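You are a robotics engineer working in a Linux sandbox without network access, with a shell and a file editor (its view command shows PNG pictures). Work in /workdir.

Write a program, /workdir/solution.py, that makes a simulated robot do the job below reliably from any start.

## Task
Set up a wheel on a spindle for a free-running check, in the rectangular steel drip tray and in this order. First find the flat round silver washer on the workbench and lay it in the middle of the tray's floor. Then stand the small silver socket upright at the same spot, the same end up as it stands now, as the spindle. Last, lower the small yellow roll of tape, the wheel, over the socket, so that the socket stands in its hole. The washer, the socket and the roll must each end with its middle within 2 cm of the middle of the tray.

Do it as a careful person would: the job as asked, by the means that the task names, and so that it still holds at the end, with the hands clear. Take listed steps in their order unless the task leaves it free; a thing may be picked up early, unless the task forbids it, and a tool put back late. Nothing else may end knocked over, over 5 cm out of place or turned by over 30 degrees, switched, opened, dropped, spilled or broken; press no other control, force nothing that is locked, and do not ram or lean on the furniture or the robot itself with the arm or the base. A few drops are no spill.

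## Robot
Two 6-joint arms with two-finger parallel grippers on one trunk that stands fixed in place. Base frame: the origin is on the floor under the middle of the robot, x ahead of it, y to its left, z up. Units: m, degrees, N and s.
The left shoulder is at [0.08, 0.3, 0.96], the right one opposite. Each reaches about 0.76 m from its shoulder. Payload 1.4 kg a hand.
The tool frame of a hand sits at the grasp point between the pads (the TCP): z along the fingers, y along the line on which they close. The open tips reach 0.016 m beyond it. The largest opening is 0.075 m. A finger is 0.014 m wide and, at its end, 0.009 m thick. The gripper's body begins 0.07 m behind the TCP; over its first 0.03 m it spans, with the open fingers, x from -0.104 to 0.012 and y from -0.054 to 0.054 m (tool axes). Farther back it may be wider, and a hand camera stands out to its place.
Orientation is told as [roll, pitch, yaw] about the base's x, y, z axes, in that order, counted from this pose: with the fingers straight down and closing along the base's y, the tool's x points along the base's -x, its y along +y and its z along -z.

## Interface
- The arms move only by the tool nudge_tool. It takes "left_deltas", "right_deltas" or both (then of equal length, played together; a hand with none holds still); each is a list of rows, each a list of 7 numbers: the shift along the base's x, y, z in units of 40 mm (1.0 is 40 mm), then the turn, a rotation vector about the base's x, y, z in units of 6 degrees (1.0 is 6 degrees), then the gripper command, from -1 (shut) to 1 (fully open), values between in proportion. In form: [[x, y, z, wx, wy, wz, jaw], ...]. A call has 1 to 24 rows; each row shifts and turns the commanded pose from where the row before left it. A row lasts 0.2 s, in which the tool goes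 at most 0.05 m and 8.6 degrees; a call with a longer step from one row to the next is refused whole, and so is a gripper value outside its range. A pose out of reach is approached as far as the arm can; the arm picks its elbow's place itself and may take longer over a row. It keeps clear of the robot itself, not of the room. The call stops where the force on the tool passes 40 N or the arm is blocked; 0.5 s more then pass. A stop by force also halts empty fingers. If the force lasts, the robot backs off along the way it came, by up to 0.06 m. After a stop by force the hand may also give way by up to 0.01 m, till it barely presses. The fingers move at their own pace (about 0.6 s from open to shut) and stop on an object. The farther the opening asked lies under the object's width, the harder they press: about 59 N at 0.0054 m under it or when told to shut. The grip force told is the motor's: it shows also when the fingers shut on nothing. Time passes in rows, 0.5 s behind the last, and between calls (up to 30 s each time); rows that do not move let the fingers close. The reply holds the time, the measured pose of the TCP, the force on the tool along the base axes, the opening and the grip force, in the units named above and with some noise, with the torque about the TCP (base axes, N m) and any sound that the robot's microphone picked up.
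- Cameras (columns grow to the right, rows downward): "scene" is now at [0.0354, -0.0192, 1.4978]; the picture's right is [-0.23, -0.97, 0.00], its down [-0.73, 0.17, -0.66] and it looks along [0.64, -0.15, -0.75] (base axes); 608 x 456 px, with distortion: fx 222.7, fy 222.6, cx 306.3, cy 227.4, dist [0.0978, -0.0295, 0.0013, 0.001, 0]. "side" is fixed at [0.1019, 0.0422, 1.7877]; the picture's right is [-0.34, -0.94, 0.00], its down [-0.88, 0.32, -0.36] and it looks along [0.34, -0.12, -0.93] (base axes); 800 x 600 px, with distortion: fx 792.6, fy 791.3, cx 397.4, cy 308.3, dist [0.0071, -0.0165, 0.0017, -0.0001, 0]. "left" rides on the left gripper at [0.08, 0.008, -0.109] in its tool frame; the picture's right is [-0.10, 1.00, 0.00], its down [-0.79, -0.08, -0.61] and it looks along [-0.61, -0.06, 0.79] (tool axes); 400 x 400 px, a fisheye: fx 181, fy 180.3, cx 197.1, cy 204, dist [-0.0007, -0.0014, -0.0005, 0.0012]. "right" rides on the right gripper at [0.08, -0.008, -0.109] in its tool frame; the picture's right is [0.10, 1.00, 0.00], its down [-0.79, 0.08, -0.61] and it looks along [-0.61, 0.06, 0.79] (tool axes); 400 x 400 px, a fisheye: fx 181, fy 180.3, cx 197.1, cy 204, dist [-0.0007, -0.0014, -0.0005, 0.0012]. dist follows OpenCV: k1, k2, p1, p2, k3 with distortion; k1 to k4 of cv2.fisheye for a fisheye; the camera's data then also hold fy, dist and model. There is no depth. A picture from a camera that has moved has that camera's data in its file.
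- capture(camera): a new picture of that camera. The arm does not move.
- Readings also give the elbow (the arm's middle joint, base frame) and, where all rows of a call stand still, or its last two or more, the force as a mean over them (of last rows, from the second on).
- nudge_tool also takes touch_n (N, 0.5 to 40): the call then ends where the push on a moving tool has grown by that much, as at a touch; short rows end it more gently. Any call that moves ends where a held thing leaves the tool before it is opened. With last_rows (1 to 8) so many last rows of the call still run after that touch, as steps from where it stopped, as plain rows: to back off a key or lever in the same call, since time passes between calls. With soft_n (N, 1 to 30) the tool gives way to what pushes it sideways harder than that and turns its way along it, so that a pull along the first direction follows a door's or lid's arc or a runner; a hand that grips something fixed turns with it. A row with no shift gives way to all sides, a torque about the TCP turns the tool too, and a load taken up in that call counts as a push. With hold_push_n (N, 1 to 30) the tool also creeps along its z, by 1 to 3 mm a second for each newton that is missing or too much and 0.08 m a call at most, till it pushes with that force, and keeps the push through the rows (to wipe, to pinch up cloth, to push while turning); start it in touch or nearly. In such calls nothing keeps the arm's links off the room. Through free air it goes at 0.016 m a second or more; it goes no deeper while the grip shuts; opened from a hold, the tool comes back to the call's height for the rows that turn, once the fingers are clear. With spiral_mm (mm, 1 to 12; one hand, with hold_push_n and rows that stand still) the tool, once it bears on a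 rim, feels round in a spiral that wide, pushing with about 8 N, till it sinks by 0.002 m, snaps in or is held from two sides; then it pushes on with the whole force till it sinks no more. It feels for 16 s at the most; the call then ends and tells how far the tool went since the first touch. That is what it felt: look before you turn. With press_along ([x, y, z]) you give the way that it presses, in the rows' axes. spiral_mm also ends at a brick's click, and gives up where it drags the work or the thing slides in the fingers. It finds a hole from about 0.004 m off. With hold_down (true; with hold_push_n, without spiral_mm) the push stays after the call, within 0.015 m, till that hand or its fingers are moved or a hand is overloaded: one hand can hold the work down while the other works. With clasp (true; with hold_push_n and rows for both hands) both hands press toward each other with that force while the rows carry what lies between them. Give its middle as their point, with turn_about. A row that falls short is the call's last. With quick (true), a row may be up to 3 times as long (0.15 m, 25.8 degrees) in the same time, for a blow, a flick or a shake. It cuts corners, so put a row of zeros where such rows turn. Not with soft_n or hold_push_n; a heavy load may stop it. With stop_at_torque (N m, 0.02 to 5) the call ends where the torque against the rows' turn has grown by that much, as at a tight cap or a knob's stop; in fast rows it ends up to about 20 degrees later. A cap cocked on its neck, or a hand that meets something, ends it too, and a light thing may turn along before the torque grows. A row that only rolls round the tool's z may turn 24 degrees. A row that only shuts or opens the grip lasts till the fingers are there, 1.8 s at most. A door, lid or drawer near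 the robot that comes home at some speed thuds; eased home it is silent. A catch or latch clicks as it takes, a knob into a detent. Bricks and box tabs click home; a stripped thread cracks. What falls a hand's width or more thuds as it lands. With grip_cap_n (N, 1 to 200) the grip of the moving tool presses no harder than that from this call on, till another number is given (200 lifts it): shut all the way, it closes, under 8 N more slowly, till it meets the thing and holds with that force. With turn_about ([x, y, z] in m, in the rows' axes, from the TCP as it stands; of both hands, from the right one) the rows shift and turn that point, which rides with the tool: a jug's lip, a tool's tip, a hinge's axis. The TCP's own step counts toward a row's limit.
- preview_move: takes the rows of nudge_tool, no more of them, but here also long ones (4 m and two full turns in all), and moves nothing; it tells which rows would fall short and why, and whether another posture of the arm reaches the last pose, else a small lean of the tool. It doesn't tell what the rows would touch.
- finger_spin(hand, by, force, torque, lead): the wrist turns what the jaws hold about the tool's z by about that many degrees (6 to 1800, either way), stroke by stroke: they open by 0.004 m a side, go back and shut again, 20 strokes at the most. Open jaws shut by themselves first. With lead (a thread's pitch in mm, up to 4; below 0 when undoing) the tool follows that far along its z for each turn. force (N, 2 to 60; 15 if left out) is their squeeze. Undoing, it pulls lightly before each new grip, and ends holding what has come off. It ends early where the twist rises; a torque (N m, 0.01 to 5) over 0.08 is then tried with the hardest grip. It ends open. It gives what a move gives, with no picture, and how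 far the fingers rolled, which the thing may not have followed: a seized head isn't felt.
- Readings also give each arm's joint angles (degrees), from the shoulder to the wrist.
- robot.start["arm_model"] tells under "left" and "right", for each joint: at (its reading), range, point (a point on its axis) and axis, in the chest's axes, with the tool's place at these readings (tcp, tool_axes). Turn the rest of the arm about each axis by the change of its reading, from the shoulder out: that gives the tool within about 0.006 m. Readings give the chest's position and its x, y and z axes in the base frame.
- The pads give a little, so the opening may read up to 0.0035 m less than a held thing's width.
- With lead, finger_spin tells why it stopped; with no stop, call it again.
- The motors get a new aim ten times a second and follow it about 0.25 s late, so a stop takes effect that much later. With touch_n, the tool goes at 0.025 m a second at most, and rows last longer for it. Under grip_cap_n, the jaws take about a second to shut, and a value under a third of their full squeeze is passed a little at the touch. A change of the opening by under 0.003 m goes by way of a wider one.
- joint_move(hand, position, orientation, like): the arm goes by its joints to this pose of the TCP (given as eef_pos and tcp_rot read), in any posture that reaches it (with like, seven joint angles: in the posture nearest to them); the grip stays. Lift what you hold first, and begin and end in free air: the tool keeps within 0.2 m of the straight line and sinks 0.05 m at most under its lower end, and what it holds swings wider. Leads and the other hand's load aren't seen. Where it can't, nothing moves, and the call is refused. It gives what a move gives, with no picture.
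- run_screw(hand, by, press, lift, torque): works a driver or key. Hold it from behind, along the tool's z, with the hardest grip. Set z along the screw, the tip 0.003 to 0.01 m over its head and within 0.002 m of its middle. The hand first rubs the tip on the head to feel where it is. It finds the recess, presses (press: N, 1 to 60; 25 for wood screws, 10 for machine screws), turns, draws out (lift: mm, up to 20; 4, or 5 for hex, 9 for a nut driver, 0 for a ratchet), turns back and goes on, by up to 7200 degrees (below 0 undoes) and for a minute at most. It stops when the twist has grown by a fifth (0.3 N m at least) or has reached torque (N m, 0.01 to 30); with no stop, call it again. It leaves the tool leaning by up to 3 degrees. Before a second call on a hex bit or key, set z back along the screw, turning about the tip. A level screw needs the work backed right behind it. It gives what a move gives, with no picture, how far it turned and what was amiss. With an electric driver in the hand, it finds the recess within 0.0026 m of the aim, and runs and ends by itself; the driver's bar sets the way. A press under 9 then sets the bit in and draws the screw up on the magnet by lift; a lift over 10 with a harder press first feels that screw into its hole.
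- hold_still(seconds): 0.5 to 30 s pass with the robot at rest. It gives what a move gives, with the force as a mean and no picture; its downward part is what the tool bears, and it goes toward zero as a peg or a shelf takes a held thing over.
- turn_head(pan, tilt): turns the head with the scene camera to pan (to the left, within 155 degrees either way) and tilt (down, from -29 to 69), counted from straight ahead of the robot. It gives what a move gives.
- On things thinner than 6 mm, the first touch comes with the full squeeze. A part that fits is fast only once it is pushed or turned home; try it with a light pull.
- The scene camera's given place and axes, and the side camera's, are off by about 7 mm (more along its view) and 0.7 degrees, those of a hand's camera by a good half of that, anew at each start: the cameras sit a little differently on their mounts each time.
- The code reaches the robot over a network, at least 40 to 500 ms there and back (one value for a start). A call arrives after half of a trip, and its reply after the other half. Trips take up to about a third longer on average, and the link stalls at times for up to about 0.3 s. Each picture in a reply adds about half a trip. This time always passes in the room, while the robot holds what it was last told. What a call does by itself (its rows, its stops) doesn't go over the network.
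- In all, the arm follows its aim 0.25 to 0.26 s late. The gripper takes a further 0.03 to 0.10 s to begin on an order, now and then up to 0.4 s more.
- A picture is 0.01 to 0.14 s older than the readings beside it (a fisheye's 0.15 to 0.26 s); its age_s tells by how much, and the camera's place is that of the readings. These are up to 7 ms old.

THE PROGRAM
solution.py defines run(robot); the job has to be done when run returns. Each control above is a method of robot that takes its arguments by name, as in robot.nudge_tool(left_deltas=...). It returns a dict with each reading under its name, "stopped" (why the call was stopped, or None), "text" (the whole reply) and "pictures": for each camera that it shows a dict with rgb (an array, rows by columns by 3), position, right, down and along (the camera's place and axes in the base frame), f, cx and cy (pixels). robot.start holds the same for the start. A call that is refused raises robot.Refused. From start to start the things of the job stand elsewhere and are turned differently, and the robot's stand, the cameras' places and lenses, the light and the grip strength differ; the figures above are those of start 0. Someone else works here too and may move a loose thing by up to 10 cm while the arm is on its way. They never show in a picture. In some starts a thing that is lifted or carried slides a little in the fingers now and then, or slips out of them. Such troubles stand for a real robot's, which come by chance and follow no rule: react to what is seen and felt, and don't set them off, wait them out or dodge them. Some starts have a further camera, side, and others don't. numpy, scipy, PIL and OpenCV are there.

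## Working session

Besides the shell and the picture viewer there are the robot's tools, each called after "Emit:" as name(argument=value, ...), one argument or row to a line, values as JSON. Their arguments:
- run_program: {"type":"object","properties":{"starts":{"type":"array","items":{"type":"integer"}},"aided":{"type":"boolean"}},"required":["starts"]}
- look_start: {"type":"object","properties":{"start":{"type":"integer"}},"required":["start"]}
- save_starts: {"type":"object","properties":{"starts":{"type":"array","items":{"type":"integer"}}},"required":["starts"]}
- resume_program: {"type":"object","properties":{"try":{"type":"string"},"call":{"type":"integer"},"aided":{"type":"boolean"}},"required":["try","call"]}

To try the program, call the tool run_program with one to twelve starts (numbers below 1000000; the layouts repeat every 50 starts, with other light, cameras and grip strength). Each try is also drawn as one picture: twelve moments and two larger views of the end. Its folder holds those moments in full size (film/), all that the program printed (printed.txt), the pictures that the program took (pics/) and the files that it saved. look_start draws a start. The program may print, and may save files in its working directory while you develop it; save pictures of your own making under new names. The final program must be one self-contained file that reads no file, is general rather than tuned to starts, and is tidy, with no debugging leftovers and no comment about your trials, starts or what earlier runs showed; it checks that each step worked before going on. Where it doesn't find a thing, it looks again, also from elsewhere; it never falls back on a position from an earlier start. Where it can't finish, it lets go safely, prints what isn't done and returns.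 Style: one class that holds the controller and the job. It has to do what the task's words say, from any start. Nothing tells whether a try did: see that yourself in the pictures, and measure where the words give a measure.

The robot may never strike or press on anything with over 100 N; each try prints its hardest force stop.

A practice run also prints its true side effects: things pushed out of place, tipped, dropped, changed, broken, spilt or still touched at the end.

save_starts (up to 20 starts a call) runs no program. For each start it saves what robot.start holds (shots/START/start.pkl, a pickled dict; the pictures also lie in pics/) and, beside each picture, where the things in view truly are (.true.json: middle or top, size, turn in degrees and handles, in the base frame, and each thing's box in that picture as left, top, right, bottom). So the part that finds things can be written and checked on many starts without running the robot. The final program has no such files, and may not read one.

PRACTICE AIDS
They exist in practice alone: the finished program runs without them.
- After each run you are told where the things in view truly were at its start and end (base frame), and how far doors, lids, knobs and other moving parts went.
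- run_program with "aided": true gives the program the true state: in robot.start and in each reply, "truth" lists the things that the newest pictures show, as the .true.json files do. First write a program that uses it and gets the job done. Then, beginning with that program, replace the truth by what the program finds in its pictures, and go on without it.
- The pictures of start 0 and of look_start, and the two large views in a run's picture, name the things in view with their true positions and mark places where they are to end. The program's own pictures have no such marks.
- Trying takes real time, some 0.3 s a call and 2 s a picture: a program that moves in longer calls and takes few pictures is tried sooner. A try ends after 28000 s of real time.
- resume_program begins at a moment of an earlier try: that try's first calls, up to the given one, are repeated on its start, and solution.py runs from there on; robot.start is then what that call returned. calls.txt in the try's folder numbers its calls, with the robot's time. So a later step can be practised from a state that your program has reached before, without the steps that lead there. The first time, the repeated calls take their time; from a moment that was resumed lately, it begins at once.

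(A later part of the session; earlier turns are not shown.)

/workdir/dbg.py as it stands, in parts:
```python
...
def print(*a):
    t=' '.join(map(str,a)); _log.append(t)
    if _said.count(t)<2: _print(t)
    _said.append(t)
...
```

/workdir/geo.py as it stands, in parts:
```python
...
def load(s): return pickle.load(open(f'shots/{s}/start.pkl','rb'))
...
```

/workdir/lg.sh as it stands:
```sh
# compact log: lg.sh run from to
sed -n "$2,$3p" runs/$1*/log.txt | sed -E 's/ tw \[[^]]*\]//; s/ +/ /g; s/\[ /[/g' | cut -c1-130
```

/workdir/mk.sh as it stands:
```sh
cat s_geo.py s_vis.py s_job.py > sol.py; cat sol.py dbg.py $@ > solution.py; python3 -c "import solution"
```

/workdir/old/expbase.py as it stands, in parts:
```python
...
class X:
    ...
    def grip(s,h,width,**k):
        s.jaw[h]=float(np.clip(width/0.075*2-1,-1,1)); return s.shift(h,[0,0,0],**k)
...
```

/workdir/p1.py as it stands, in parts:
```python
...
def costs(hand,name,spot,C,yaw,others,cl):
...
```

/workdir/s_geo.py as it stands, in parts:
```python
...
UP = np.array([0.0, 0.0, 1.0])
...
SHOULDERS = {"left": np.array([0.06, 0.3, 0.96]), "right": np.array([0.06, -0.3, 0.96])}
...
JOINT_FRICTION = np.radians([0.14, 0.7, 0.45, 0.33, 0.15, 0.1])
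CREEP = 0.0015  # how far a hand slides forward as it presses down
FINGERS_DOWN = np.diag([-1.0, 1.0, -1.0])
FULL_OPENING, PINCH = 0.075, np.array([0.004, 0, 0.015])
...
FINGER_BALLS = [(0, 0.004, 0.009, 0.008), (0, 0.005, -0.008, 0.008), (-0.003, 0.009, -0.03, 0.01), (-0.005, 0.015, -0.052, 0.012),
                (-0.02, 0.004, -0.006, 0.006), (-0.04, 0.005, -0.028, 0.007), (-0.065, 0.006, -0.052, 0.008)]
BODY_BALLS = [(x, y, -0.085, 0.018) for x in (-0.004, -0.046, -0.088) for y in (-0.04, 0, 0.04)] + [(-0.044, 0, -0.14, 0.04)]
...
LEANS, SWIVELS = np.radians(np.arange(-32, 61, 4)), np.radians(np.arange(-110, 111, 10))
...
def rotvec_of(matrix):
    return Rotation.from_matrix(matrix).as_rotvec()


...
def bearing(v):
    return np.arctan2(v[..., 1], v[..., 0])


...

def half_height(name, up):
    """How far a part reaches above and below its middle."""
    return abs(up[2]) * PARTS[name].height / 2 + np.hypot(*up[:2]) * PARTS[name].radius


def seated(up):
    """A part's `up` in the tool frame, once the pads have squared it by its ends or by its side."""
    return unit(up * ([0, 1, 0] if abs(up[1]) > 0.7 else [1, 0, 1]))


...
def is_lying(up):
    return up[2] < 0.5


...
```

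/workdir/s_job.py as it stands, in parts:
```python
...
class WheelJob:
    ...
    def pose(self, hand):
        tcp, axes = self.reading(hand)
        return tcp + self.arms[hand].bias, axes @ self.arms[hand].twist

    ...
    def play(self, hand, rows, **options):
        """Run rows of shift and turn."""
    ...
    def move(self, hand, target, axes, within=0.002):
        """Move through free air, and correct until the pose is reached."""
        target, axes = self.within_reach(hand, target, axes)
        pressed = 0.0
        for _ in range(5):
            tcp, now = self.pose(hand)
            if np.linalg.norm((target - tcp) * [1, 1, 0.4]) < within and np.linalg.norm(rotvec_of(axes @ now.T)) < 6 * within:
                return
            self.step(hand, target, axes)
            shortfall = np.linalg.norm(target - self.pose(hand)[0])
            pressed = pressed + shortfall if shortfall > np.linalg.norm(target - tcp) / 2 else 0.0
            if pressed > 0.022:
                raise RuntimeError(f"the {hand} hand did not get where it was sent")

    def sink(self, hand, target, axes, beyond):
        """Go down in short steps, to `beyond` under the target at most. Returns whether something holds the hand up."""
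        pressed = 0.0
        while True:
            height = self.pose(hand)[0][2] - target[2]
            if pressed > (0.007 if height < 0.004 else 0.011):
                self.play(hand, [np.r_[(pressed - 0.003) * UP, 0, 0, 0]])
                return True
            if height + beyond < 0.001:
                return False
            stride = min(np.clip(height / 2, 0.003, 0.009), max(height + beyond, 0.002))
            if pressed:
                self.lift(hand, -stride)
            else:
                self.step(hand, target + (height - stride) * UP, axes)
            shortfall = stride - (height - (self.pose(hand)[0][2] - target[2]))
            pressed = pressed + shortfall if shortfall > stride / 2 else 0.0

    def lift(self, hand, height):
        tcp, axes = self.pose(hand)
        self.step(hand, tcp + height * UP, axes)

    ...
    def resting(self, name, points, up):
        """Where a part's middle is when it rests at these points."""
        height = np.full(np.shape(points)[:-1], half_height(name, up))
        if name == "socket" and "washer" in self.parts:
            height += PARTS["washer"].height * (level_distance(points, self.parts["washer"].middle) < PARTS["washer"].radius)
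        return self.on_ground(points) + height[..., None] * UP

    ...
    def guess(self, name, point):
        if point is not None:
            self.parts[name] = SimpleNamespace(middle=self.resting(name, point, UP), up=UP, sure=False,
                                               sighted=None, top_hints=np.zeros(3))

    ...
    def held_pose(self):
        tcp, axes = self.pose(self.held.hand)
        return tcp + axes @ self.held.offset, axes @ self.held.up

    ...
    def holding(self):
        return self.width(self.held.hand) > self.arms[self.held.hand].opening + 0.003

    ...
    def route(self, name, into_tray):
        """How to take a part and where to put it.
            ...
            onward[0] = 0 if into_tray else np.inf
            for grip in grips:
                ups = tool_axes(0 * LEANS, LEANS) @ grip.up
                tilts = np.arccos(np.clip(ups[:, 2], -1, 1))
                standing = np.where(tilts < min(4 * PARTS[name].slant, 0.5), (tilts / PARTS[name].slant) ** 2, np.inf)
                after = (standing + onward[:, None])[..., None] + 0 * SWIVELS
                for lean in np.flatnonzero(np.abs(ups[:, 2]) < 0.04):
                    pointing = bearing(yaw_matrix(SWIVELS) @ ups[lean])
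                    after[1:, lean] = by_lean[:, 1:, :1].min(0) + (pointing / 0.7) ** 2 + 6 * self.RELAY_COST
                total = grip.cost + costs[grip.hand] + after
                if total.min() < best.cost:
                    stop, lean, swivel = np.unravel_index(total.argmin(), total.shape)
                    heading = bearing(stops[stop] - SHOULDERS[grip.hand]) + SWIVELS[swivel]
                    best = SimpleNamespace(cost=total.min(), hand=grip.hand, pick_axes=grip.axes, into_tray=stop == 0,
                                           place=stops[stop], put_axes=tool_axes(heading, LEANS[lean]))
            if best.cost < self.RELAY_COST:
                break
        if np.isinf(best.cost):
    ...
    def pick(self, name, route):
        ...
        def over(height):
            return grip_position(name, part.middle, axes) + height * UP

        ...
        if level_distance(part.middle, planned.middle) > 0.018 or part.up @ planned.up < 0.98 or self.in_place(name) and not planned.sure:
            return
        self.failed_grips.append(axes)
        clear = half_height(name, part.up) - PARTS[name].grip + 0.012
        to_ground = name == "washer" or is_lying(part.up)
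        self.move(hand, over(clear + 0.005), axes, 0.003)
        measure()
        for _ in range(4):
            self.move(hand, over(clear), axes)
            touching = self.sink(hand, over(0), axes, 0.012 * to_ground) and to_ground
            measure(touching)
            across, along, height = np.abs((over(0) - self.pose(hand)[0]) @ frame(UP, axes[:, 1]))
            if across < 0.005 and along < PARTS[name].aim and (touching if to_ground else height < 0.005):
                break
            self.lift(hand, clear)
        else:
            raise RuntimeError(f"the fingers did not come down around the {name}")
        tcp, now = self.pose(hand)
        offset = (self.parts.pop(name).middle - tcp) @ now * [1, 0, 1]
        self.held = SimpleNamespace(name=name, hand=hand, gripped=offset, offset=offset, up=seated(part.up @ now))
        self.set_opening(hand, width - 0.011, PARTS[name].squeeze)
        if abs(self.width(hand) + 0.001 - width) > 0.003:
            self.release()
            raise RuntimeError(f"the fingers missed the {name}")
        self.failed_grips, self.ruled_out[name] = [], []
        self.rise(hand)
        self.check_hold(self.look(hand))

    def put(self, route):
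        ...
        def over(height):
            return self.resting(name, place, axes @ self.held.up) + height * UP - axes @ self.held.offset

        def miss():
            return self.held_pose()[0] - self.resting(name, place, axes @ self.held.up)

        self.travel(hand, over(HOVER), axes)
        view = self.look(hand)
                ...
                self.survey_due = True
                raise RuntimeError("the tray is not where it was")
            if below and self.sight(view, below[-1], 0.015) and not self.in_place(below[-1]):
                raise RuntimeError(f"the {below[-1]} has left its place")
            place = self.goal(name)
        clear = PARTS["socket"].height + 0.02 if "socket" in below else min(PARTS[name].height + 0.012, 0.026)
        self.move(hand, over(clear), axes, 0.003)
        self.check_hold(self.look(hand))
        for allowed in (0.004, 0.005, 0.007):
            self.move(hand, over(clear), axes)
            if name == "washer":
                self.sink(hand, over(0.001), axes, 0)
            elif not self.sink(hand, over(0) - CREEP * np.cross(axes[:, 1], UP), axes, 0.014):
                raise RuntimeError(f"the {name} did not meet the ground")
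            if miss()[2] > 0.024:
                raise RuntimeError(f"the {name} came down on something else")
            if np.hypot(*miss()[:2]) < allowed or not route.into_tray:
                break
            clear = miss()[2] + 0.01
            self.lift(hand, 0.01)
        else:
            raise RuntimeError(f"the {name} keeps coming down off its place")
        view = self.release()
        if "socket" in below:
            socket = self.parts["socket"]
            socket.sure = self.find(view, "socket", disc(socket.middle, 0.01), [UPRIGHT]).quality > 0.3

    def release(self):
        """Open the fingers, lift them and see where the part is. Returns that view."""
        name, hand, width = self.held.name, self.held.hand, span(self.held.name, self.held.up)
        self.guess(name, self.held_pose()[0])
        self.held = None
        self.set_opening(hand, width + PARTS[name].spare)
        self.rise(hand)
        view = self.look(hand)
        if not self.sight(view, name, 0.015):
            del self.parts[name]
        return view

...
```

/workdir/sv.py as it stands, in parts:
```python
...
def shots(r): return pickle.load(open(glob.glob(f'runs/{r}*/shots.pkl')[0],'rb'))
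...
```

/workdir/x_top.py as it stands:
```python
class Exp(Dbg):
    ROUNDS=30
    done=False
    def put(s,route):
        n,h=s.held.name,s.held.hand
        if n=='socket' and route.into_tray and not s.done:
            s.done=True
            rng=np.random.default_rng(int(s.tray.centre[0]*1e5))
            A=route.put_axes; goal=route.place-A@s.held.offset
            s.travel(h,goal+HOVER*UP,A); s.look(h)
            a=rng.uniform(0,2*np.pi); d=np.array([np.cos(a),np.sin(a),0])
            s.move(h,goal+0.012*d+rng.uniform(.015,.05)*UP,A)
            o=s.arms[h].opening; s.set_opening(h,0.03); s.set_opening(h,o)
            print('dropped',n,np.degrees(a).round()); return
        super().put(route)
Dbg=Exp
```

```bash
cd /workdir; cat > ks.py <<'E'
import pickle,glob,numpy as np,sol as S
np.set_printoptions(precision=1,suppress=True,linewidth=200,sign=' ',floatmode='fixed')
R=[]
for f in sorted(glob.glob('runs/02[01]*/shots.pkl')+glob.glob('runs/01[6-9]*/shots.pkl')):
    try: d=pickle.load(open(f,'rb'))['plays']
    except Exception as e: continue
    for i,p in enumerate(d):
        if len(p[2])==1 and p[2][0,2]>0.001 and not p[2][0,:2].any():   # back-off
            j=i-1; D=np.zeros(6); M=np.zeros(3); first=None
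            while True:
                q=d[j]; c=q[2].sum(0); made=np.r_[q[4][0]-q[3][0],S.rotvec_of(q[4][1]@q[3][1].T)]
                stride=-q[2][1:,2].sum()
                if stride<=0 or -made[2]>stride/2: break
                D+=c-made; M+=made[:3]; first=made[:3]; j-=1
            if first is None: continue
            A=p[4][1]; fw=np.cross(A[:,1],S.UP); lean=np.degrees(np.arctan2(-A[2,0],-A[2,2]))
            sw=np.degrees(S.bearing(fw)-S.bearing(p[4][0]-S.SHOULDERS[p[1]]))
            B=np.array([fw,A[:,1],S.UP])
            R.append((lean,sw,*(B@D[:3]*1e3),np.degrees(D[3:]@A[:,1]),*(B@M*1e3),first@fw*1e3,(p[4][0]-p[3][0])@fw*1e3,int(f[5:8]),p[8]))
R.sort()
for r in R:
    if r[-2]>=20: print(np.array(r[:-2]),r[-2],r[-1],'k %.2f'%(r[2]/r[4]))
E
python3 ks.py | tail -130
```

```text
[-32.9 -78.6   2.5  -0.7  -9.6  -1.3  -1.8   0.6  -0.9  -0.9  -0.2] 21 put socket k -0.26
[-32.4 -85.8   6.7   2.0 -16.4  -3.0  -0.2   1.1  -1.6  -0.3  -0.3] 20 put socket k -0.41
[-28.3  62.2   2.9   1.5  -9.1  -1.0  -3.5  -0.4  -1.0  -1.4  -0.5] 21 put socket k -0.32
[ -7.1  97.7  -0.0   1.5 -12.4  -0.4  -0.7  -1.3  -1.9  -0.5   0.9] 20 pick washer k 0.00
[ -6.8  97.6   2.1   7.9 -11.7  -0.9  -0.7   0.9  -0.9   0.2   1.0] 20 pick washer k -0.18
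[ 20.8 -26.6  -0.9  -0.1 -11.5   0.4   0.6  -0.2  -0.7   0.0  -0.5] 21 pick socket k 0.08
[ 20.9   1.6  -3.6   0.3 -12.6   0.6  -0.1   0.6  -0.9  -0.3  -0.0] 21 pick washer k 0.28
[21.2  0.6  0.0 -0.3 -8.9  0.1  0.1  1.3 -0.8  0.0 -0.1] 21 pick socket k -0.00
[21.2  0.7  0.1 -0.1 -9.8  0.5 -0.1 -0.7 -0.5  0.0 -0.1] 21 put socket k -0.01
[21.5  1.1 -0.2 -0.2 -9.4  0.1  0.1  0.8 -1.3  0.2  0.0] 21 put socket k 0.02
[ 21.6   0.5  -0.7   0.5 -10.1   0.2   0.4  -0.2  -0.5   0.0  -0.4] 21 put socket k 0.07
[22.6 -1.9  1.5 -0.6 -9.1 -0.1  0.5  0.3 -0.6  0.1 -0.2] 20 pick washer k -0.17
[ 22.7  -5.3 -11.4  -0.2 -13.2   2.9   2.3   0.4  -1.0   2.6  -0.1] 20 put socket k 0.86
[22.8 -2.3  0.2 -0.6 -9.3 -0.1  0.4  0.2 -1.0  0.2 -0.1] 20 pick washer k -0.02
[23.1 -1.9  0.3 -1.4 -8.1  0.3  0.2 -0.1 -0.9  0.1 -0.1] 20 pick washer k -0.04
[ 23.1  -1.2  -4.5  -1.0 -10.8   1.2   3.1  -0.0  -1.6   1.5  -0.0] 20 put tape k 0.42
[23.4 -1.9  2.2  0.1 -9.5 -0.1  0.3  0.2 -0.5  0.1 -0.1] 20 pick washer k -0.23
[24.1  1.0  0.0 -0.7 -9.1  0.4 -0.1  0.5 -0.5  0.0  0.1] 21 pick washer k -0.00
[ 26.0 -32.5  -0.1   0.7  -8.9   0.0   0.0   0.3  -0.5   0.0  -0.1] 20 pick washer k 0.01
[ 26.0 -32.4  -0.8  -2.1  -9.9   0.7   0.5  -0.7  -1.4   0.1  -0.1] 20 pick washer k 0.08
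[26.8  1.5 -0.7  0.1 -9.3  0.1  0.2 -0.5 -1.1  0.0 -0.2] 21 pick washer k 0.07
[ 27.9 -10.1   2.3   0.4 -10.6  -0.5   0.4  -0.6  -0.8   0.3   0.1] 20 pick washer k -0.22
[ 28.7   9.2  -4.2   0.7 -11.7   0.9   0.5   0.9  -1.1   0.5  -0.2] 21 pick washer k 0.36
[ 28.8  -0.3 -15.9  -1.1 -15.8   4.2   4.3   0.7  -2.0   4.9  -0.8] 20 put socket k 1.00
[ 28.9 -10.5  -6.4  -3.1  -9.7   1.7   2.4   1.0  -0.8   2.3   0.1] 20 put tape k 0.66
[28.9  9.1 -0.4  0.6 -8.6  0.5 -0.2 -0.8 -1.5 -0.0 -0.0] 21 pick washer k 0.05
[ 29.7  -9.3  -0.2   0.1 -10.4   0.2   0.6   0.6  -1.2   0.1  -0.1] 21 put tape k 0.02
[ 29.8  -1.2  -2.4  -0.7 -16.3   1.4   1.9   0.8  -1.0   1.4   0.0] 20 put tape k 0.14
[ 30.2  -1.2  -4.1   0.5 -12.6   2.8   0.3  -0.2  -0.8   0.6  -0.7] 20 put socket k 0.32
[ 30.2  -0.1  -0.5  -0.3 -12.5   0.5   1.6  -1.4  -3.2   1.3  -0.1] 21 pick washer k 0.04
[ 31.2 -16.0  -7.6  -3.5 -10.7   2.3   2.6   1.4  -0.8   2.8   0.1] 20 put tape k 0.71
[31.4  0.8 -1.8  0.0 -8.4  0.8  0.3  0.2 -0.5 -0.3 -0.1] 21 put tape k 0.21
[ 32.2   0.7  -2.7   0.2 -14.5   1.1  -0.1   0.0  -1.2  -0.2  -0.1] 21 put socket k 0.19
[32.9  0.8 -5.1 -0.4 -8.7  1.4  4.6  0.5 -0.7  0.5 -0.0] 21 put socket k 0.59
[32.9  0.7 -2.5 -0.2 -8.6  0.7  3.8  0.1 -0.3  1.3 -0.1] 21 put socket k 0.29
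[ 33.0  12.0 -11.5   3.5  -9.1   3.0   4.1  -0.4  -1.0   2.6  -0.0] 20 put socket k 1.27
[ 35.2 -43.7  -4.6  -4.5  -9.6   1.2   0.4   1.1  -0.8   0.8  -0.7] 20 put tape k 0.48
[ 35.2  -9.0  -3.8  -0.6 -12.7   1.4   6.3  -0.3  -1.4   2.6  -0.1] 21 put socket k 0.30
[ 35.8  -9.0  -4.3  -1.5 -12.6   1.4   7.5   2.3  -0.6   3.4  -0.1] 21 put socket k 0.34
[36.0 -9.0 -5.2 -0.1 -7.8  1.5  8.4 -0.2 -0.9  2.9 -0.1] 21 put socket k 0.66
[ 36.1  22.4  -5.2   1.6 -12.3   1.5   2.9  -0.7  -0.3   0.0   0.1] 20 put socket k 0.42
[ 36.3  21.4  -2.3  -0.0 -11.0   0.8   3.6  -1.2  -0.2   1.3   0.2] 21 put tape k 0.21
[ 36.8 -11.0  -3.0  -1.2  -8.1   0.7   2.7   1.9  -1.0   0.7   0.2] 21 pick washer k 0.36
[ 36.8 -10.9  -3.2  -1.0  -8.9   0.6   3.2   0.9  -0.7   0.4  -0.1] 21 pick washer k 0.36
[ 37.1 -10.9  -3.7  -0.7  -8.0   1.0   5.3   0.5  -1.2   2.9  -0.0] 21 pick washer k 0.46
[ 37.2 -10.8  -3.5  -1.4  -8.9   0.9   4.9   2.6  -0.6   1.7  -0.0] 21 pick washer k 0.40
[37.5 21.9 -0.3 -0.4 -9.9  0.4 -0.2 -0.6 -0.8 -0.2 -0.1] 21 pick washer k 0.03
[38.0 19.0 -1.2  1.6 -8.4  0.8 -0.4 -0.6 -0.9 -0.2 -0.0] 20 pick washer k 0.14
[38.1 10.5 -1.3 -0.3 -9.2  0.4  0.7 -0.1 -1.8  0.6 -0.1] 21 pick washer k 0.14
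[ 38.1  18.6 -12.0   4.2 -16.0   3.7   2.6  -0.2  -1.7   1.9  -7.3] 20 put socket k 0.75
[38.6 19.3 -2.5  0.8 -7.6  1.0 -0.5 -0.7 -0.6  0.3 -0.1] 20 pick washer k 0.33
[39.3 10.7  0.1 -1.1 -9.8  0.1 -0.2 -0.7 -0.9 -0.1 -0.0] 20 pick washer k -0.01
[ 39.5  18.9  -7.9   3.8 -23.3   3.4   0.8  -0.6  -1.1   0.6  -2.2] 20 put socket k 0.34
[39.6 10.7 -1.8  0.9 -8.7  0.6  1.8 -0.6 -1.6  1.9 -0.2] 20 pick washer k 0.21
[ 40.0  27.6  -5.5   1.2 -21.5   1.9  -0.4   0.2  -1.1  -0.7  -0.4] 21 put tape k 0.25
[ 40.8  31.6  -0.2   0.4 -14.6   0.6  -0.3  -0.1  -0.9  -0.2  -0.1] 21 pick washer k 0.02
[40.9 32.1  0.6 -1.5 -9.4  0.3 -0.5 -0.2 -0.6 -0.1 -0.1] 21 pick washer k -0.07
[42.7 -4.7 -3.9  0.4 -9.9  1.6  1.3  0.3 -1.3  0.7 -0.2] 20 pick washer k 0.40
[ 43.0  -4.2  -7.9  -2.5 -11.6   2.0   1.7   0.9  -1.7   1.1   0.0] 20 pick washer k 0.68
[43.5 33.1 -1.5  1.4 -8.8  0.5  1.2  0.2 -0.5  0.3  0.5] 21 put tape k 0.17
[ 43.8  19.5 -10.9   1.3 -13.7   3.8   3.1   0.1  -1.1   2.2  -3.6] 20 put socket k 0.80
[ 43.8  33.2  -3.6   3.4 -13.2   1.3   4.7  -2.3  -1.5   3.4   0.1] 21 put socket k 0.27
[44.8 16.6 -1.3  0.0 -7.1  0.6  2.6 -0.2 -0.1  0.0  0.1] 21 put tape k 0.19
[ 46.7   2.2 -13.3   1.0 -16.9   3.8  11.9  -0.7  -0.4   4.4  -3.0] 21 put socket k 0.79
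[ 47.7 -71.1  -8.1  -0.4  -5.5   3.2   2.1   0.8  -0.6  -0.1  -0.3] 20 pick socket k 1.48
[48.3 -9.7 -2.4 -1.0 -8.3  0.8  2.9  0.5 -0.1  0.2  0.0] 21 put tape k 0.29
[ 48.4  60.1  -3.6   1.2 -10.4   1.6  -0.7   0.1  -0.9  -0.6  -0.0] 20 pick washer k 0.34
[48.6 60.2 -3.0  0.0 -9.4  2.5  0.7  0.3 -0.7  0.7 -0.0] 20 pick washer k 0.32
[49.0 -9.4 -3.3 -0.4 -6.9  1.1  6.5  1.1  0.2  1.3 -0.1] 21 put tape k 0.48
[50.8  1.5 -4.8 -0.0 -9.9  1.6  4.6  0.9 -0.9  1.0 -0.1] 21 pick socket k 0.49
[51.0  1.3 -4.5 -0.8 -9.7  1.6  4.3  1.0 -0.9  1.3  0.0] 21 pick socket k 0.46
[ 51.2   1.5  -3.8  -0.8 -10.3   1.4   4.3   0.8  -0.4   1.0  -0.0] 21 pick socket k 0.36
[ 51.7   1.5  -4.9  -1.3 -11.3   1.8   6.7   0.8  -1.0   2.2   0.0] 21 pick socket k 0.44
[ 52.3 -21.8  -8.2  -2.2  -9.6   2.5   1.3   0.8  -0.8   1.3  -0.3] 20 put socket k 0.86
[52.6  0.6 -5.7 -0.3 -6.3  1.6  9.8 -0.3 -0.7  3.2 -0.1] 21 put socket k 0.90
[ 55.0 -70.9  -4.0   0.8  -7.0   1.8  -0.6  -3.2  -0.6   0.4  -0.9] 20 pick socket k 0.57
[ 55.5  39.6 -17.1   6.9 -37.0   6.0   0.3  -2.3  -1.5  -0.7  -6.2] 20 pick socket k 0.46
[ 55.5 -69.2  -6.3  -5.0 -12.4   2.8   1.5   0.1  -1.2   1.6  -0.4] 20 pick socket k 0.51
[ 55.6 -69.2  -5.4  -6.7 -13.1   2.1   0.8   1.3  -0.9   1.7   0.1] 20 pick socket k 0.41
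[ 55.6 -69.1  -4.1  -2.9  -7.3   1.7   2.0  -1.0  -0.7   0.2  -1.0] 20 pick socket k 0.57
[ 55.8 -70.1  -4.0  -6.0 -20.7   1.6   0.3   2.5  -1.5  -0.3  -0.9] 20 pick socket k 0.19
[ 55.8  39.4  -7.9   4.0 -22.5   2.7   4.9  -0.5  -0.1   4.4  -2.9] 20 pick socket k 0.35
[ 55.9 -70.8  -5.0   0.0  -8.6   2.1  -0.2  -0.7  -0.7   0.7   0.1] 20 pick socket k 0.58
[ 56.0 -70.0  -4.0  -1.1  -7.9   1.7   0.3  -1.3  -0.6   0.7   0.1] 20 pick socket k 0.50
[ 56.0 -69.9  -2.5  -2.2  -9.0   1.4  -1.2  -1.6  -0.6  -0.3  -0.0] 20 pick socket k 0.28
[ 56.2 -70.6  -6.3  -3.8  -7.3   2.8   1.2   0.7  -0.5   0.3  -0.5] 20 pick socket k 0.87
[ 56.2 -69.0  -4.0  -4.2 -10.7   2.0   1.1   0.7  -0.6   0.4   0.3] 20 pick socket k 0.38
[ 56.4 -70.8  -4.6  -5.0 -17.8   2.2   1.8  -0.4  -1.0   0.4  -0.2] 20 pick socket k 0.26
[ 56.4  40.0  -3.6  -0.6 -24.7   2.6   0.9  -0.6  -2.1   1.0  -0.5] 20 pick socket k 0.15
[ 56.8 -70.0  -5.8  -5.3  -8.6   2.0   3.3   0.8  -1.3   0.3  -0.6] 20 pick socket k 0.67
[ 58.2 -42.8  -1.9  -3.6  -8.2   0.6   3.5   5.1   0.0   3.1   0.0] 21 pick socket k 0.23
```

```bash
cd /workdir; mkdir -p old/v3; cp s_*.py dbg.py old/v3/; python3 - <<'E'
import re
g=open('s_geo.py').read(); j=open('s_job.py').read()
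def rep(s,a,b):
    assert s.count(a)==1,(s.count(a),a); return s.replace(a,b)
g=rep(g,"CREEP = 0.0015  # how far a hand slides forward as it presses down\n","")
g=rep(g,"(-0.02, 0.004, -0.006, 0.006)","(-0.021, 0.004, -0.002, 0.008)")
g=rep(g,'''def half_height(name, up):''','''def creep(axes):
    """How a leaning hand slides for each length that it is pressed down."""
    return axes[:, 2] * [0.6, 0.6, 0]


def half_height(name, up):''')
j=rep(j,'''        pressed = 0.0
        while True:
            height = self.pose(hand)[0][2] - target[2]
            if pressed > (0.007 if height < 0.004 else 0.011):
                self.play(hand, [np.r_[(pressed - 0.003) * UP, 0, 0, 0]])
''','''        press, pressed = np.r_[-UP - creep(axes), 0, 0, 0], 0.0
        while True:
            height = self.pose(hand)[0][2] - target[2]
            if pressed > (0.007 if height < 0.004 else 0.011):
                self.play(hand, [(0.003 - pressed) * press])
''')
j=rep(j,"                self.lift(hand, -stride)\n","                self.play(hand, [stride * press, np.zeros(6)])\n")
j=rep(j,'''                    after[1:, lean] = by_lean[:, 1:, :1].min(0) + (pointing / 0.7) ** 2 + 6 * self.RELAY_COST
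''','''                    next_swivels = np.abs(pointing[:, None] - SWIVELS).argmin(1)
                    after[1:, lean] = costs[grip.hand][1:, 0, next_swivels] + (pointing / 0.7) ** 2 + 6 * self.RELAY_COST
''')
a=j.index("        for allowed in (0.004, 0.005, 0.007):"); b=j.index("        view = self.release()\n        if \"socket\" in below")
j=j[:a]+'''        self.move(hand, over(clear), axes)
        if name == "washer":
            self.sink(hand, over(0.001), axes, 0)
        elif not self.sink(hand, over(0) - 0.004 * creep(axes), axes, 0.014):
            raise RuntimeError(f"the {name} did not meet the ground")
        miss = self.held_pose()[0] - self.resting(name, place, axes @ self.held.up)
        if miss[2] > 0.024:
            raise RuntimeError(f"the {name} came down on something else")
        if route.into_tray and np.hypot(*miss[:2]) > 0.007:
            raise RuntimeError(f"the {name} came down off its place")
'''+j[b:]
j=rep(j,'''        def miss():
            return self.held_pose()[0] - self.resting(name, place, axes @ self.held.up)

''','')
j=rep(j,'''        self.guess(name, self.held_pose()[0])
        self.held = None
''','''        middle, up = self.held_pose()
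        self.guess(name, middle)
        self.parts[name].top_hints = up * self.held.top_sureness * self.holding()
        self.held = None
''')
j=rep(j,'''        self.held = SimpleNamespace(name=name, hand=hand, gripped=offset, offset=offset, up=seated(part.up @ now))
''','''        self.held = SimpleNamespace(name=name, hand=hand, gripped=offset, offset=offset, up=seated(part.up @ now),
                                    top_sureness=part.top_hints @ part.up if is_lying(part.up) else 3.0)
''')
open('s_geo.py','w').write(g); open('s_job.py','w').write(j)
E
sh mk.sh x_top.py; sh lg.sh 021_start37 1 300 | grep -E "LYING|route|Setback|drop" | cut -c1-140 | head -70
```

```text
[6] route washer right cost 0.0 head/lean -13/20 20/20 tray
[8] route washer right cost 0.0 head/lean -13/20 20/20 tray
[25] route washer right cost 0.0 head/lean - 20/20 tray
[37] route socket left cost 5.3 head/lean -18/44 -27/44 tray
[40] route socket left cost 5.8 head/lean -18/44 -27/44 tray
[67] route socket left cost 4.1 head/lean - -27/44 tray
dropped socket 26.0
[75] socket r0.015 q 0.33 0.32 0.38 0.33 0.34 0.44 [486.4 -129.1 863.0] LYING 66 (0.47) err [-27.6 12.5 1.0] tilt 90
[75] route socket right cost 53.5 head/lean 66/20 -9/20 RELAY [420.0 -360.0 864.0]
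[80] socket r0.04 q 0.29 0.34 0.58 [514.2 -139.8 863.0] LYING -7 (0.27) err [0.1 1.9 1.0] tilt 90
[80] route socket right cost 52.7 head/lean -7/20 -9/20 RELAY [420.0 -360.0 864.0]
[83] socket r0.04 q 0.40 0.39 0.48 [514.8 -142.2 863.0] LYING -6 (0.49) err [0.7 -0.6 1.0] tilt 90
[85] socket follow q 0.37 0.37 [513.8 -139.3 863.0] LYING -5 (0.73) err [-0.3 2.3 1.0] tilt 90
[95] socket follow q 0.35 0.35 [513.9 -141.8 863.0] LYING -6 (0.71) err [-0.1 -0.1 1.0] tilt 90
[98] route socket right cost 52.2 head/lean - -9/20 RELAY [420.0 -360.0 864.0]
[113] socket r0.015 q 0.42 0.41 0.58 [419.9 -359.3 859.0] LYING -9 (0.09) err [0.6 -0.9 1.0] tilt 90
[113] route socket right cost 53.2 head/lean -9/20 -23/20 RELAY [420.0 -450.0 864.0]
[115] socket r0.04 q 0.43 0.39 0.60 [418.8 -358.8 859.0] LYING -9 (0.13) err [-0.5 -0.5 1.0] tilt 90
[117] socket follow q 0.60 [417.4 -358.6 859.0] LYING -9 (0.33) err [-1.9 -0.3 1.0] tilt 90
[128] socket follow q 0.52 0.52 [417.0 -358.7 859.0] LYING -9 (0.43) err [-2.3 -0.4 1.0] tilt 90
[131] route socket right cost 53.2 head/lean - -23/20 RELAY [420.0 -450.0 864.0]
[147] socket r0.015 q 0.45 0.47 0.68 [418.4 -449.5 859.0] LYING 158 (0.07) err [-0.5 -0.1 1.0] tilt 90
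[147] route socket right cost 27.0 head/lean -22/48 -103/-32 RELAY [420.0 -450.0 864.0]
[151] socket r0.04 q 0.38 0.43 0.59 [419.4 -452.4 859.0] LYING 158 (0.02) err [0.5 -3.0 1.0] tilt 90
[153] socket follow q 0.59 [416.9 -451.6 859.0] LYING -23 (0.02) err [-2.1 -2.3 1.0] tilt 90
[162] socket follow q 0.64 [416.8 -451.1 859.0] LYING -22 (0.02) err [-2.1 -1.8 1.0] tilt 90
[172] socket follow q 0.63 [418.2 -450.4 859.0] LYING -22 (0.03) err [-0.7 -1.1 1.0] tilt 90
[175] route socket right cost 54.9 head/lean - -23/48 RELAY [420.0 -450.0 864.0]
[190] socket r0.015 q 0.42 0.44 0.66 [429.8 -452.5 859.0] LYING -23 (0.03) err [0.9 -1.1 1.0] tilt 90
[190] route socket right cost 53.2 head/lean -23/20 -23/20 RELAY [420.0 -450.0 864.0]
[193] socket r0.04 q 0.45 0.44 0.68 [427.5 -450.1 859.0] LYING 158 (0.13) err [-1.4 1.3 1.0] tilt 90
[193] route socket right cost 27.0 head/lean -22/48 -98/-32 RELAY [420.0 -420.0 864.0]
[196] socket r0.04 q 0.40 0.49 0.64 [429.8 -451.3 859.0] LYING 157 (0.12) err [0.9 0.1 1.0] tilt 90
[198] socket follow q 0.57 [429.0 -452.5 859.0] LYING 157 (0.08) err [0.1 -1.1 1.0] tilt 90
[206] socket follow q 0.62 [426.8 -452.6 859.0] LYING 157 (0.08) err [-2.2 -1.2 1.0] tilt 90
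[216] socket follow q 0.62 [428.1 -452.4 859.0] LYING 158 (0.07) err [-0.8 -1.0 1.0] tilt 90
[219] route socket right cost 22.8 head/lean - -98/-32 RELAY [420.0 -420.0 864.0]
[235] route socket right cost 0.0 head/lean -18/20 20/20 tray
[250] route socket right cost 0.0 head/lean - 20/20 tray
[267] route tape left cost 6.2 head/lean -20/44 -27/44 tray
[283] route tape left cost 4.6 head/lean - -27/44 tray
```

Emit:
run_program(
  starts=[35,37,38,26,29,22],
  aided=true,
)

```text
start 35: the program ran to its end; ended at 679 s after 262 calls; force stops 0; side effects: socket tipped; picture: runs/022_start35/film.png
truly, at the start (base frame, m): washer middle [0.517, -0.3, 0.851], turned -49.0 degrees; drip tray top [0.473, -0.054, 0.854], turned 98.0 degrees; socket middle [0.541, 0.174, 0.864], turned -179.0 degrees; insulating tape middle [0.424, 0.257, 0.859], turned -111.0 degrees; dust cap middle [0.72, -0.53, 0.858], turned -90.0 degrees; filter bowl middle [0.69, 0.375, 0.91], turned -90.0 degrees; drip tray middle [0.473, -0.054, 0.875], turned 98.0 degrees; sponge middle [0.69, 0.52, 0.866]
truly, at the end (base frame, m): washer middle [0.474, -0.054, 0.855], turned -43.0 degrees; drip tray top [0.473, -0.054, 0.854], turned 98.0 degrees; socket middle [0.437, -0.04, 0.862], turned -88.0 degrees; insulating tape middle [0.424, 0.257, 0.859], turned -111.0 degrees; sponge middle [0.69, 0.52, 0.866]
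truly, parts that move: sander trigger turns from 0 (shut) to 6 (open) degrees: -0 at the start, -0 to -0 on the way, -0 at the end; tare key slides from 0 (shut) to 2 (open) mm: -0 at the start, -0 to -0 on the way, -0 at the end; stop button slides from 0 (shut) to 4 (open) mm: -0 at the start, -0 to -0 on the way, -0 at the end; index button slides from 0 (shut) to 4 (open) mm: -0 at the start, -0 to -0 on the way, -0 at the end; start button slides from 0 (shut) to 4 (open) mm: -0 at the start, -0 to -0 on the way, -0 at the end
Setback: the washer is no longer where it was.
dropped socket 155.0
Setback: the socket is not where it was expected.
Setback: the socket is not where it was expected.
Setback: the fingers missed the socket.
Setback: there is no way to move the socket from where it seems to be.
Setback: there is no way to move the socket from where it seems to be.
Not done. Not in place: socket, tape.

start 37: the program ran to its end; ended at 267 s after 172 calls; force stops 0; side effects: none; picture: runs/022_start37/film.png
truly, at the start (base frame, m): washer middle [0.473, -0.393, 0.851], turned 65.0 degrees; drip tray top [0.473, -0.145, 0.854], turned -97.0 degrees; socket middle [0.509, 0.15, 0.864], turned 33.0 degrees; insulating tape middle [0.572, 0.11, 0.859], turned -79.0 degrees; filter bowl middle [0.69, 0.275, 0.91], turned -90.0 degrees; sponge middle [0.69, 0.42, 0.866]; filter bowl middle [0.8, 0.29, 0.91], turned -90.0 degrees; nut middle [0.742, 0.54, 0.868], turned -50.0 degrees; dust cap middle [0.72, -0.63, 0.858], turned -90.0 degrees; filter housing middle [0.755, 0.065, 0.995], turned -86.0 degrees; steel parts dish middle [0.75, 0.56, 0.871], turned -90.0 degrees; nut middle [0.742, 0.578, 0.868], turned -90.0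 degrees; scouring pad middle [0.695, -0.355, 0.855]; nut middle [0.762, 0.559, 0.868], turned -70.0 degrees; drip tray middle [0.473, -0.145, 0.875], turned -97.0 degrees
truly, at the end (base frame, m): washer middle [0.478, -0.144, 0.855], turned 97.0 degrees; drip tray top [0.473, -0.145, 0.854], turned -97.0 degrees; socket middle [0.474, -0.145, 0.871], turned -19.0 degrees; insulating tape middle [0.476, -0.144, 0.863], turned -76.0 degrees
truly, parts that move: sander trigger turns from 0 (shut) to 6 (open) degrees: -0 at the start, -0 to -0 on the way, -0 at the end
dropped socket 133.0
The wheel is on its spindle.

start 38: the program ran to its end; ended at 833 s after 291 calls; force stops 0; side effects: socket tipped; picture: runs/022_start38/film.png
truly, at the start (base frame, m): washer middle [0.591, -0.398, 0.851], turned 37.0 degrees; drip tray top [0.475, -0.129, 0.854], turned -78.0 degrees; socket middle [0.425, 0.148, 0.864], turned 84.0 degrees; insulating tape middle [0.43, 0.255, 0.859], turned -144.0 degrees; drip tray middle [0.475, -0.129, 0.875], turned -78.0 degrees; filter bowl middle [0.69, 0.275, 0.91], turned -90.0 degrees; scouring pad middle [0.695, -0.355, 0.855]; sponge middle [0.69, 0.42, 0.866]; metal sleeve middle [0.69, -0.135, 0.905], turned -78.0 degrees; metal sleeve middle [0.75, -0.225, 0.905], turned -88.0 degrees
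truly, at the end (base frame, m): washer middle [0.475, -0.132, 0.855], turned 38.0 degrees; drip tray top [0.475, -0.129, 0.854], turned -78.0 degrees; socket middle [0.445, -0.159, 0.862], turned -76.0 degrees; insulating tape middle [0.43, 0.255, 0.859], turned -144.0 degrees
truly, parts that move: sander trigger turns from 0 (shut) to 6 (open) degrees: -0 at the start, -0 to -0 on the way, -0 at the end
dropped socket 237.0
Setback: the socket is not where it was expected.
Setback: the socket is not where it was expected.
Setback: the fingers did not come down around the socket.
Setback: the fingers missed the socket.
Setback: there is no way to move the socket from where it seems to be.
Not done. Not in place: socket, tape.

start 26: the program ran to its end; ended at 685 s after 458 calls; force stops 0; side effects: none; picture: runs/022_start26/film.png
truly, at the start (base frame, m): washer middle [0.656, -0.312, 0.851], turned 166.0 degrees; drip tray top [0.514, -0.094, 0.854], turned -89.0 degrees; socket middle [0.572, 0.229, 0.864], turned 132.0 degrees; insulating tape middle [0.506, 0.116, 0.859], turned 71.0 degrees; drip tray middle [0.514, -0.094, 0.875], turned -89.0 degrees; filter bowl middle [0.74, 0.275, 0.91], turned -90.0 degrees; scouring pad middle [0.745, -0.355, 0.855]; sponge middle [0.74, 0.42, 0.866]; metal sleeve middle [0.74, -0.135, 0.905], turned -78.0 degrees; metal sleeve middle [0.8, -0.225, 0.905], turned -88.0 degrees
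truly, at the end (base frame, m): washer middle [0.521, -0.092, 0.855], turned 150.0 degrees; drip tray top [0.515, -0.094, 0.854], turned -89.0 degrees; socket middle [0.52, -0.094, 0.871], turned -97.0 degrees; insulating tape middle [0.488, 0.215, 0.859], turned 82.0 degrees
truly, parts that move: sander trigger turns from 0 (shut) to 6 (open) degrees: -0 at the start, -0 to -0 on the way, -0 at the end
Setback: the fingers did not come down around the washer.
dropped socket 229.0
Setback: the right arm stopped in row 5 (right hand): the held thing left the tool; the commanded pose is now the measured one.
Setback: the socket is not where it was expected.
Setback: the fingers missed the socket.
Setback: the fingers missed the socket.
Setback: the washer has left its place.
Not done. Not in place: tape.

start 29: the program ran to its end; ended at 440 s after 306 calls; force stops 0; side effects: none; picture: runs/022_start29/film.png
truly, at the start (base frame, m): washer middle [0.647, -0.333, 0.851], turned -147.0 degrees; drip tray top [0.521, -0.068, 0.854], turned -70.0 degrees; socket middle [0.58, 0.273, 0.864], turned 120.0 degrees; insulating tape middle [0.472, 0.295, 0.859], turned -41.0 degrees; drip tray middle [0.521, -0.068, 0.875], turned -70.0 degrees; filter bowl middle [0.74, 0.275, 0.91], turned -90.0 degrees; scouring pad middle [0.745, -0.355, 0.855]; sponge middle [0.74, 0.42, 0.866]; metal sleeve middle [0.74, -0.135, 0.905], turned -78.0 degrees; metal sleeve middle [0.8, -0.225, 0.905], turned -88.0 degrees
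truly, at the end (base frame, m): washer middle [0.526, -0.07, 0.855], turned 105.0 degrees; drip tray top [0.521, -0.068, 0.854], turned -70.0 degrees; socket middle [0.528, -0.069, 0.871], turned 125.0 degrees; insulating tape middle [0.528, -0.07, 0.863], turned -11.0 degrees
truly, parts that move: sander trigger turns from 0 (shut) to 6 (open) degrees: -0 at the start, -0 to -0 on the way, -0 at the end; tare key slides from 0 (shut) to 2 (open) mm: -0 at the start, -0 to -0 on the way, -0 at the end
dropped socket 123.0
Setback: the fingers did not come down around the socket.
Setback: the socket has left its place.
Setback: the washer has left its place.
Setback: the tape is no longer where it was.
The wheel is on its spindle.

start 22: the program ran to its end; ended at 415 s after 201 calls; force stops 0; side effects: socket tipped; drip tray was pushed out of place; picture: runs/022_start22/film.png
truly, at the start (base frame, m): washer middle [0.478, -0.243, 0.851], turned -176.0 degrees; drip tray top [0.464, -0.049, 0.854], turned -95.0 degrees; socket middle [0.508, 0.155, 0.864], turned -37.0 degrees; insulating tape middle [0.576, 0.153, 0.859], turned -101.0 degrees; drip tray middle [0.464, -0.049, 0.875], turned -95.0 degrees; filter bowl middle [0.69, 0.325, 0.91], turned -90.0 degrees; scouring pad middle [0.695, -0.305, 0.855]; sponge middle [0.69, 0.47, 0.866]; metal sleeve middle [0.69, -0.085, 0.905], turned -78.0 degrees; metal sleeve middle [0.75, -0.175, 0.905], turned -88.0 degrees; filter bowl middle [0.8, 0.34, 0.91], turned -90.0 degrees; filter housing middle [0.755, 0.115, 0.995], turned -86.0 degrees; dust cap middle [0.72, -0.58, 0.858], turned -90.0 degrees
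truly, at the end (base frame, m): washer middle [0.396, -0.252, 0.855], turned -126.0 degrees; drip tray top [0.394, -0.257, 0.854], turned -88.0 degrees; socket middle [0.415, -0.365, 0.862], turned 126.0 degrees; insulating tape middle [0.576, 0.153, 0.859], turned -101.0 degrees; drip tray middle [0.394, -0.257, 0.875], turned -88.0 degrees
truly, parts that move: sander trigger turns from 0 (shut) to 6 (open) degrees: -0 at the start, -0 to -0 on the way, -0 at the end
Setback: the washer is no longer where it was.
dropped socket 319.0
Setback: the tray is not where it was.
Setback: the tray is not where it was.
Setback: the washer has left its place.
Setback: the right hand did not get where it was sent.
Setback: the right hand did not get where it was sent.
Setback: the right arm stopped in row 3 (right hand): the arm was blocked; the commanded pose is now the measured one.
Setback: the right arm stopped in row 3 (right hand): the arm was blocked; the commanded pose is now the measured one.
Not done. Not in place: washer, socket, tape.
```

```bash
cd /workdir; sh lg.sh 022_start22 1 300 | cut -c1-150 | sed -n 22,120p
```

```text
[33] #7 r [402.3 -258.9 867.4] b [-3.3 -6.1 -9.8] w 37.9 tray 0.67 0.46 TOUCH 1.0
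[33] washer follow q 0.74 [403.4 -260.2 851.2] err [-0.3 0.2 0.2] tilt 0
[34] shut: w 22.5 F 12.3
[36] #8 r [400.2 -259.6 946.5] b [-4.0 -6.4 -10.5] w 22.5 tray 0.88 0.80 
[36] held q off [4.7 15.7] err [-0.7 -0.2 0.2] tilt 2
[36] route washer right cost 0.0 head/lean - 31/20 tray
[38] #9 r [466.6 -67.5 954.3] b [0.4 -17.5 -10.1] w 22.4 tray 0.86 0.78 
[38] held q off [4.7 15.7] err [-0.9 -0.5 3.0] tilt 4
[40] #10 r [464.4 -54.1 885.0] b [2.9 -19.3 -10.8] w 22.4 tray 0.82 0.57 
[40] held q off [4.7 15.7] err [-0.1 -0.1 1.7] tilt 4
[46] sink False at [0.5 0.4 -0.1] short [0.9 0.3 0.6 0.6]
[49] #11 r [462.2 -53.5 950.8] b [2.0 -19.0 -11.6] w 37.7 tray 0.87 0.78 
[49] washer r0.015 q 0.53 [463.7 -52.0 855.2] err [0.4 0.5 0.2] tilt 0
[49] put done q 0.53
[49] route socket left cost 0.8 head/lean -8/32 -31/32 tray
[52] #12 l [423.5 -9.4 969.2] b [-0.3 7.1 -2.9] w 74.8 tray 0.93 0.88 
[52] route socket left cost 0.8 head/lean -8/32 -21/32 tray
[55] #13 l [501.2 151.9 952.5] b [-2.1 2.3 -3.4] w 37.8 tray 0.86 0.59 
[55] tape r0.04 q 0.67 [580.3 149.3 859.5] err [5.3 1.2 0.5] tilt 0
[55] socket r0.04 q 0.59 [510.1 152.0 864.0] err [3.1 1.6 0.0] tilt 0
[57] #14 l [508.1 151.8 906.9] b [-1.9 2.8 -4.6] w 37.8 tray 0.85 0.53 
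[57] socket follow q 0.63 [509.6 152.1 864.0] err [2.6 1.8 0.0] tilt 0
[63] sink False at [0.4 -0.5 -0.2] short [1.5 -1.8 -1.7 -1.1]
[64] #15 l [505.7 152.8 873.9] b [-1.7 3.3 -4.6] w 37.8 tray 0.88 0.42 
[64] socket follow q 0.51 0.51 [509.3 151.6 864.0] err [2.4 1.3 0.0] tilt 0
[65] shut: w 18.3 F 27.3
[67] #16 l [507.0 152.5 947.9] b [-1.3 3.1 -4.9] w 18.3 tray 0.85 0.57 
[67] held q off [2.0 10.3] err [2.6 1.6 2.1] tilt 1
[67] route socket left cost 0.5 head/lean - -31/32 tray
[69] #17 l [462.5 -49.7 962.4] b [-0.2 6.2 -5.8] w 18.0 tray 0.88 0.77 
dropped socket 319.0
[76] #18 l [468.5 -58.9 953.0] b [-0.1 6.0 -6.0] w 38.1 tray 0.87 0.77 
[76] socket r0.015 q 0.37 0.40 0.43 0.37 0.32 0.49 [482.7 -64.4 863.0] LYING 100 (0.31) err [-9.6 9.2 1.0] tilt 90
[76] route socket right cost 55.8 head/lean 10/20 -40/20 RELAY [390.0 -420.0 864.0]
[81] #19 r [481.3 -66.2 960.7] b [0.8 -19.4 -10.4] w 48.0 tray 0.86 0.79 
[81] socket r0.04 q 0.32 0.39 0.53 [493.0 -73.5 863.0] LYING -8 (0.04) err [0.7 0.1 1.0] tilt 90
[81] route socket right cost 56.7 head/lean -8/24 -84/24 RELAY [390.0 -450.0 864.0]
[84] #20 r [490.2 -72.1 955.3] b [1.1 -20.0 -12.1] w 37.8 tray 0.83 0.62 
[84] socket r0.04 q 0.41 0.45 0.55 [493.4 -73.9 863.0] LYING -9 (0.23) err [1.1 -0.3 1.0] tilt 90
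[86] #21 r [491.2 -71.6 904.7] b [1.2 -17.9 -11.2] w 37.8 tray 0.79 0.52 
[86] socket follow q 0.36 0.36 [495.4 -74.5 863.0] LYING -12 (0.39) err [3.1 -0.9 1.0] tilt 90
[94] sink True at [-1.8 -0.5 -1.4] short [-1.1 -1.8 -1.9 2.4]
[95] #22 r [490.7 -73.9 871.5] b [0.8 -17.1 -11.4] w 37.7 tray 0.77 0.43 TOUCH -0.5
[95] socket follow q 0.45 0.45 [492.7 -73.5 863.0] LYING -13 (0.34) err [0.5 0.1 1.0] tilt 90
[96] shut: w 18.5 F 26.8
[98] #23 r [493.2 -73.3 953.7] b [-0.0 -17.1 -11.5] w 18.5 tray 0.83 0.60 
[98] held q off [1.7 8.7] err [2.0 -0.9 2.1] tilt 90
[98] route socket right cost 55.9 head/lean - -84/24 RELAY [390.0 -450.0 864.0]
[100] #24 r [389.5 -447.9 946.8] b [-0.0 -17.1 -11.5] w 18.5 tray 0.00 0.00 
[100] held q off [1.7 8.7] err [6.5 -25.5 -3.8] tilt 87
[102] #25 r [391.6 -448.3 890.0] b [-0.0 -17.1 -11.5] w 18.5 tray 0.00 0.00 
[102] held q off [1.7 8.7] err [5.5 -24.9 -3.7] tilt 87
[113] sink True at [-0.6 -0.2 -5.3] short [-1.4 -1.7 -1.4 -0.7 0.3 2.7]
[116] #26 r [388.9 -449.9 950.6] b [-0.0 -17.1 -11.5] w 38.5 tray 0.00 0.00 
[116] socket r0.015 q 0.41 0.42 0.60 [391.3 -443.7 859.0] LYING -84 (0.65) err [7.2 -19.5 1.0] tilt 90
[116] put done q 0.41 0.42 0.60
[116] route socket right cost 16.7 head/lean -84/-32 2/52 tray
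[119] #27 r [395.1 -454.1 943.1] b [-0.0 -17.1 -5.6] w 38.5 tray 0.94 0.24 
[119] socket r0.04 q 0.39 0.45 0.55 [377.1 -449.3 859.0] LYING -175 (0.35) err [-7.1 -25.0 1.0] tilt 90
[119] route socket right cost 25.9 head/lean 5/48 -84/-32 RELAY [390.0 -450.0 864.0]
[123] #28 r [366.1 -442.0 953.0] b [-3.9 -10.8 -10.9] w 38.5 tray 0.80 0.84 
[123] socket r0.04 q 0.27 0.35 0.53 [375.1 -446.7 859.0] LYING -81 (0.63) err [-9.1 -22.4 1.0] tilt 90
[123] route socket right cost 18.8 head/lean -81/-28 12/56 tray
[126] #29 r [377.0 -457.6 944.1] b [-3.9 -10.8 -11.0] w 38.5 tray 0.70 0.29 
[126] socket r0.04 q 0.39 0.46 0.65 [384.3 -441.7 859.0] LYING -87 (1.08) err [0.2 -17.4 1.0] tilt 90
[128] #30 r [386.5 -452.9 896.6] b [-3.9 -10.8 -10.0] w 38.5 tray 0.88 0.18 
[128] socket follow q 0.70 [382.9 -442.2 859.0] LYING -87 (1.44) err [-1.3 -18.0 1.0] tilt 90
[137] sink True at [-1.4 0.6 -3.7] short [-1.4 -2.3 -4.3 1.3 2.6]
[138] #31 r [383.1 -452.0 867.4] b [-3.9 -10.8 2.8] w 38.2 tray 0.00 0.00 TOUCH 5.7
[138] socket follow q 0.64 [380.2 -445.3 859.0] LYING -87 (1.76) err [-3.9 -21.0 1.0] tilt 90
[139] shut: w 18.1 F 26.6
[141] #32 r [387.5 -457.6 946.5] b [-3.9 -10.8 2.8] w 18.1 tray 0.71 0.25 
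[141] held q off [2.2 10.8] err [-3.6 -23.9 4.6] tilt 85
[141] route socket right cost 10.3 head/lean - 12/56 tray
[144] #33 r [457.8 -53.4 961.0] b [-3.9 -10.8 2.8] w 15.9 tray 0.50 0.81 
[144] held q off [2.2 10.8] err [-14.9 4.8 28.2] tilt 10
Setback: the tray is not where it was.
[148] survey tray [463.2 -50.4 850.0] 84.7
[148] route socket right cost 10.3 head/lean - 12/56 tray
[151] #35 r [457.6 -49.2 960.8] b [-3.9 -10.8 2.8] w 16.0 tray 0.50 0.83 
[151] held q off [2.2 10.8] err [-18.0 3.9 30.0] tilt 9
Setback: the tray is not where it was.
[155] survey tray [462.5 -55.0 850.0] 84.8
[155] route socket right cost 10.3 head/lean - 11/56 tray
[158] #37 r [467.8 -70.8 983.2] b [7.2 -28.1 24.6] w 16.0 tray 0.78 0.63 
[158] held q off [2.2 10.8] err [-6.9 -9.8 56.5] tilt 9
[158] washer r0.015 q 0.03 0.56 [540.6 -32.6 855.2] err [77.1 21.4 0.2] tilt 0
Setback: the washer has left its place.
[159] route socket right cost 18.2 head/lean - -5/52 RELAY [390.0 -330.0 864.0]
Setback: the right hand did not get where it was sent.
[163] route socket right cost 18.2 head/lean - -5/52 RELAY [390.0 -330.0 864.0]
Setback: the right hand did not get where it was sent.
[166] route socket right cost 18.2 head/lean - -5/52 RELAY [390.0 -330.0 864.0]
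Setback: the right hand did not get where it was sent.
[169] route socket right cost 18.2 head/lean - -5/52 RELAY [390.0 -330.0 864.0]
Setback: the right arm stopped in row 3 (right hand): the arm was blocked; the commanded pose is now the measured one.
[173] route socket right cost 18.2 head/lean - -5/52 RELAY [390.0 -330.0 864.0]
Setback: the right hand did not get where it was sent.
[176] route socket right cost 18.2 head/lean - -5/52 RELAY [390.0 -330.0 864.0]
```

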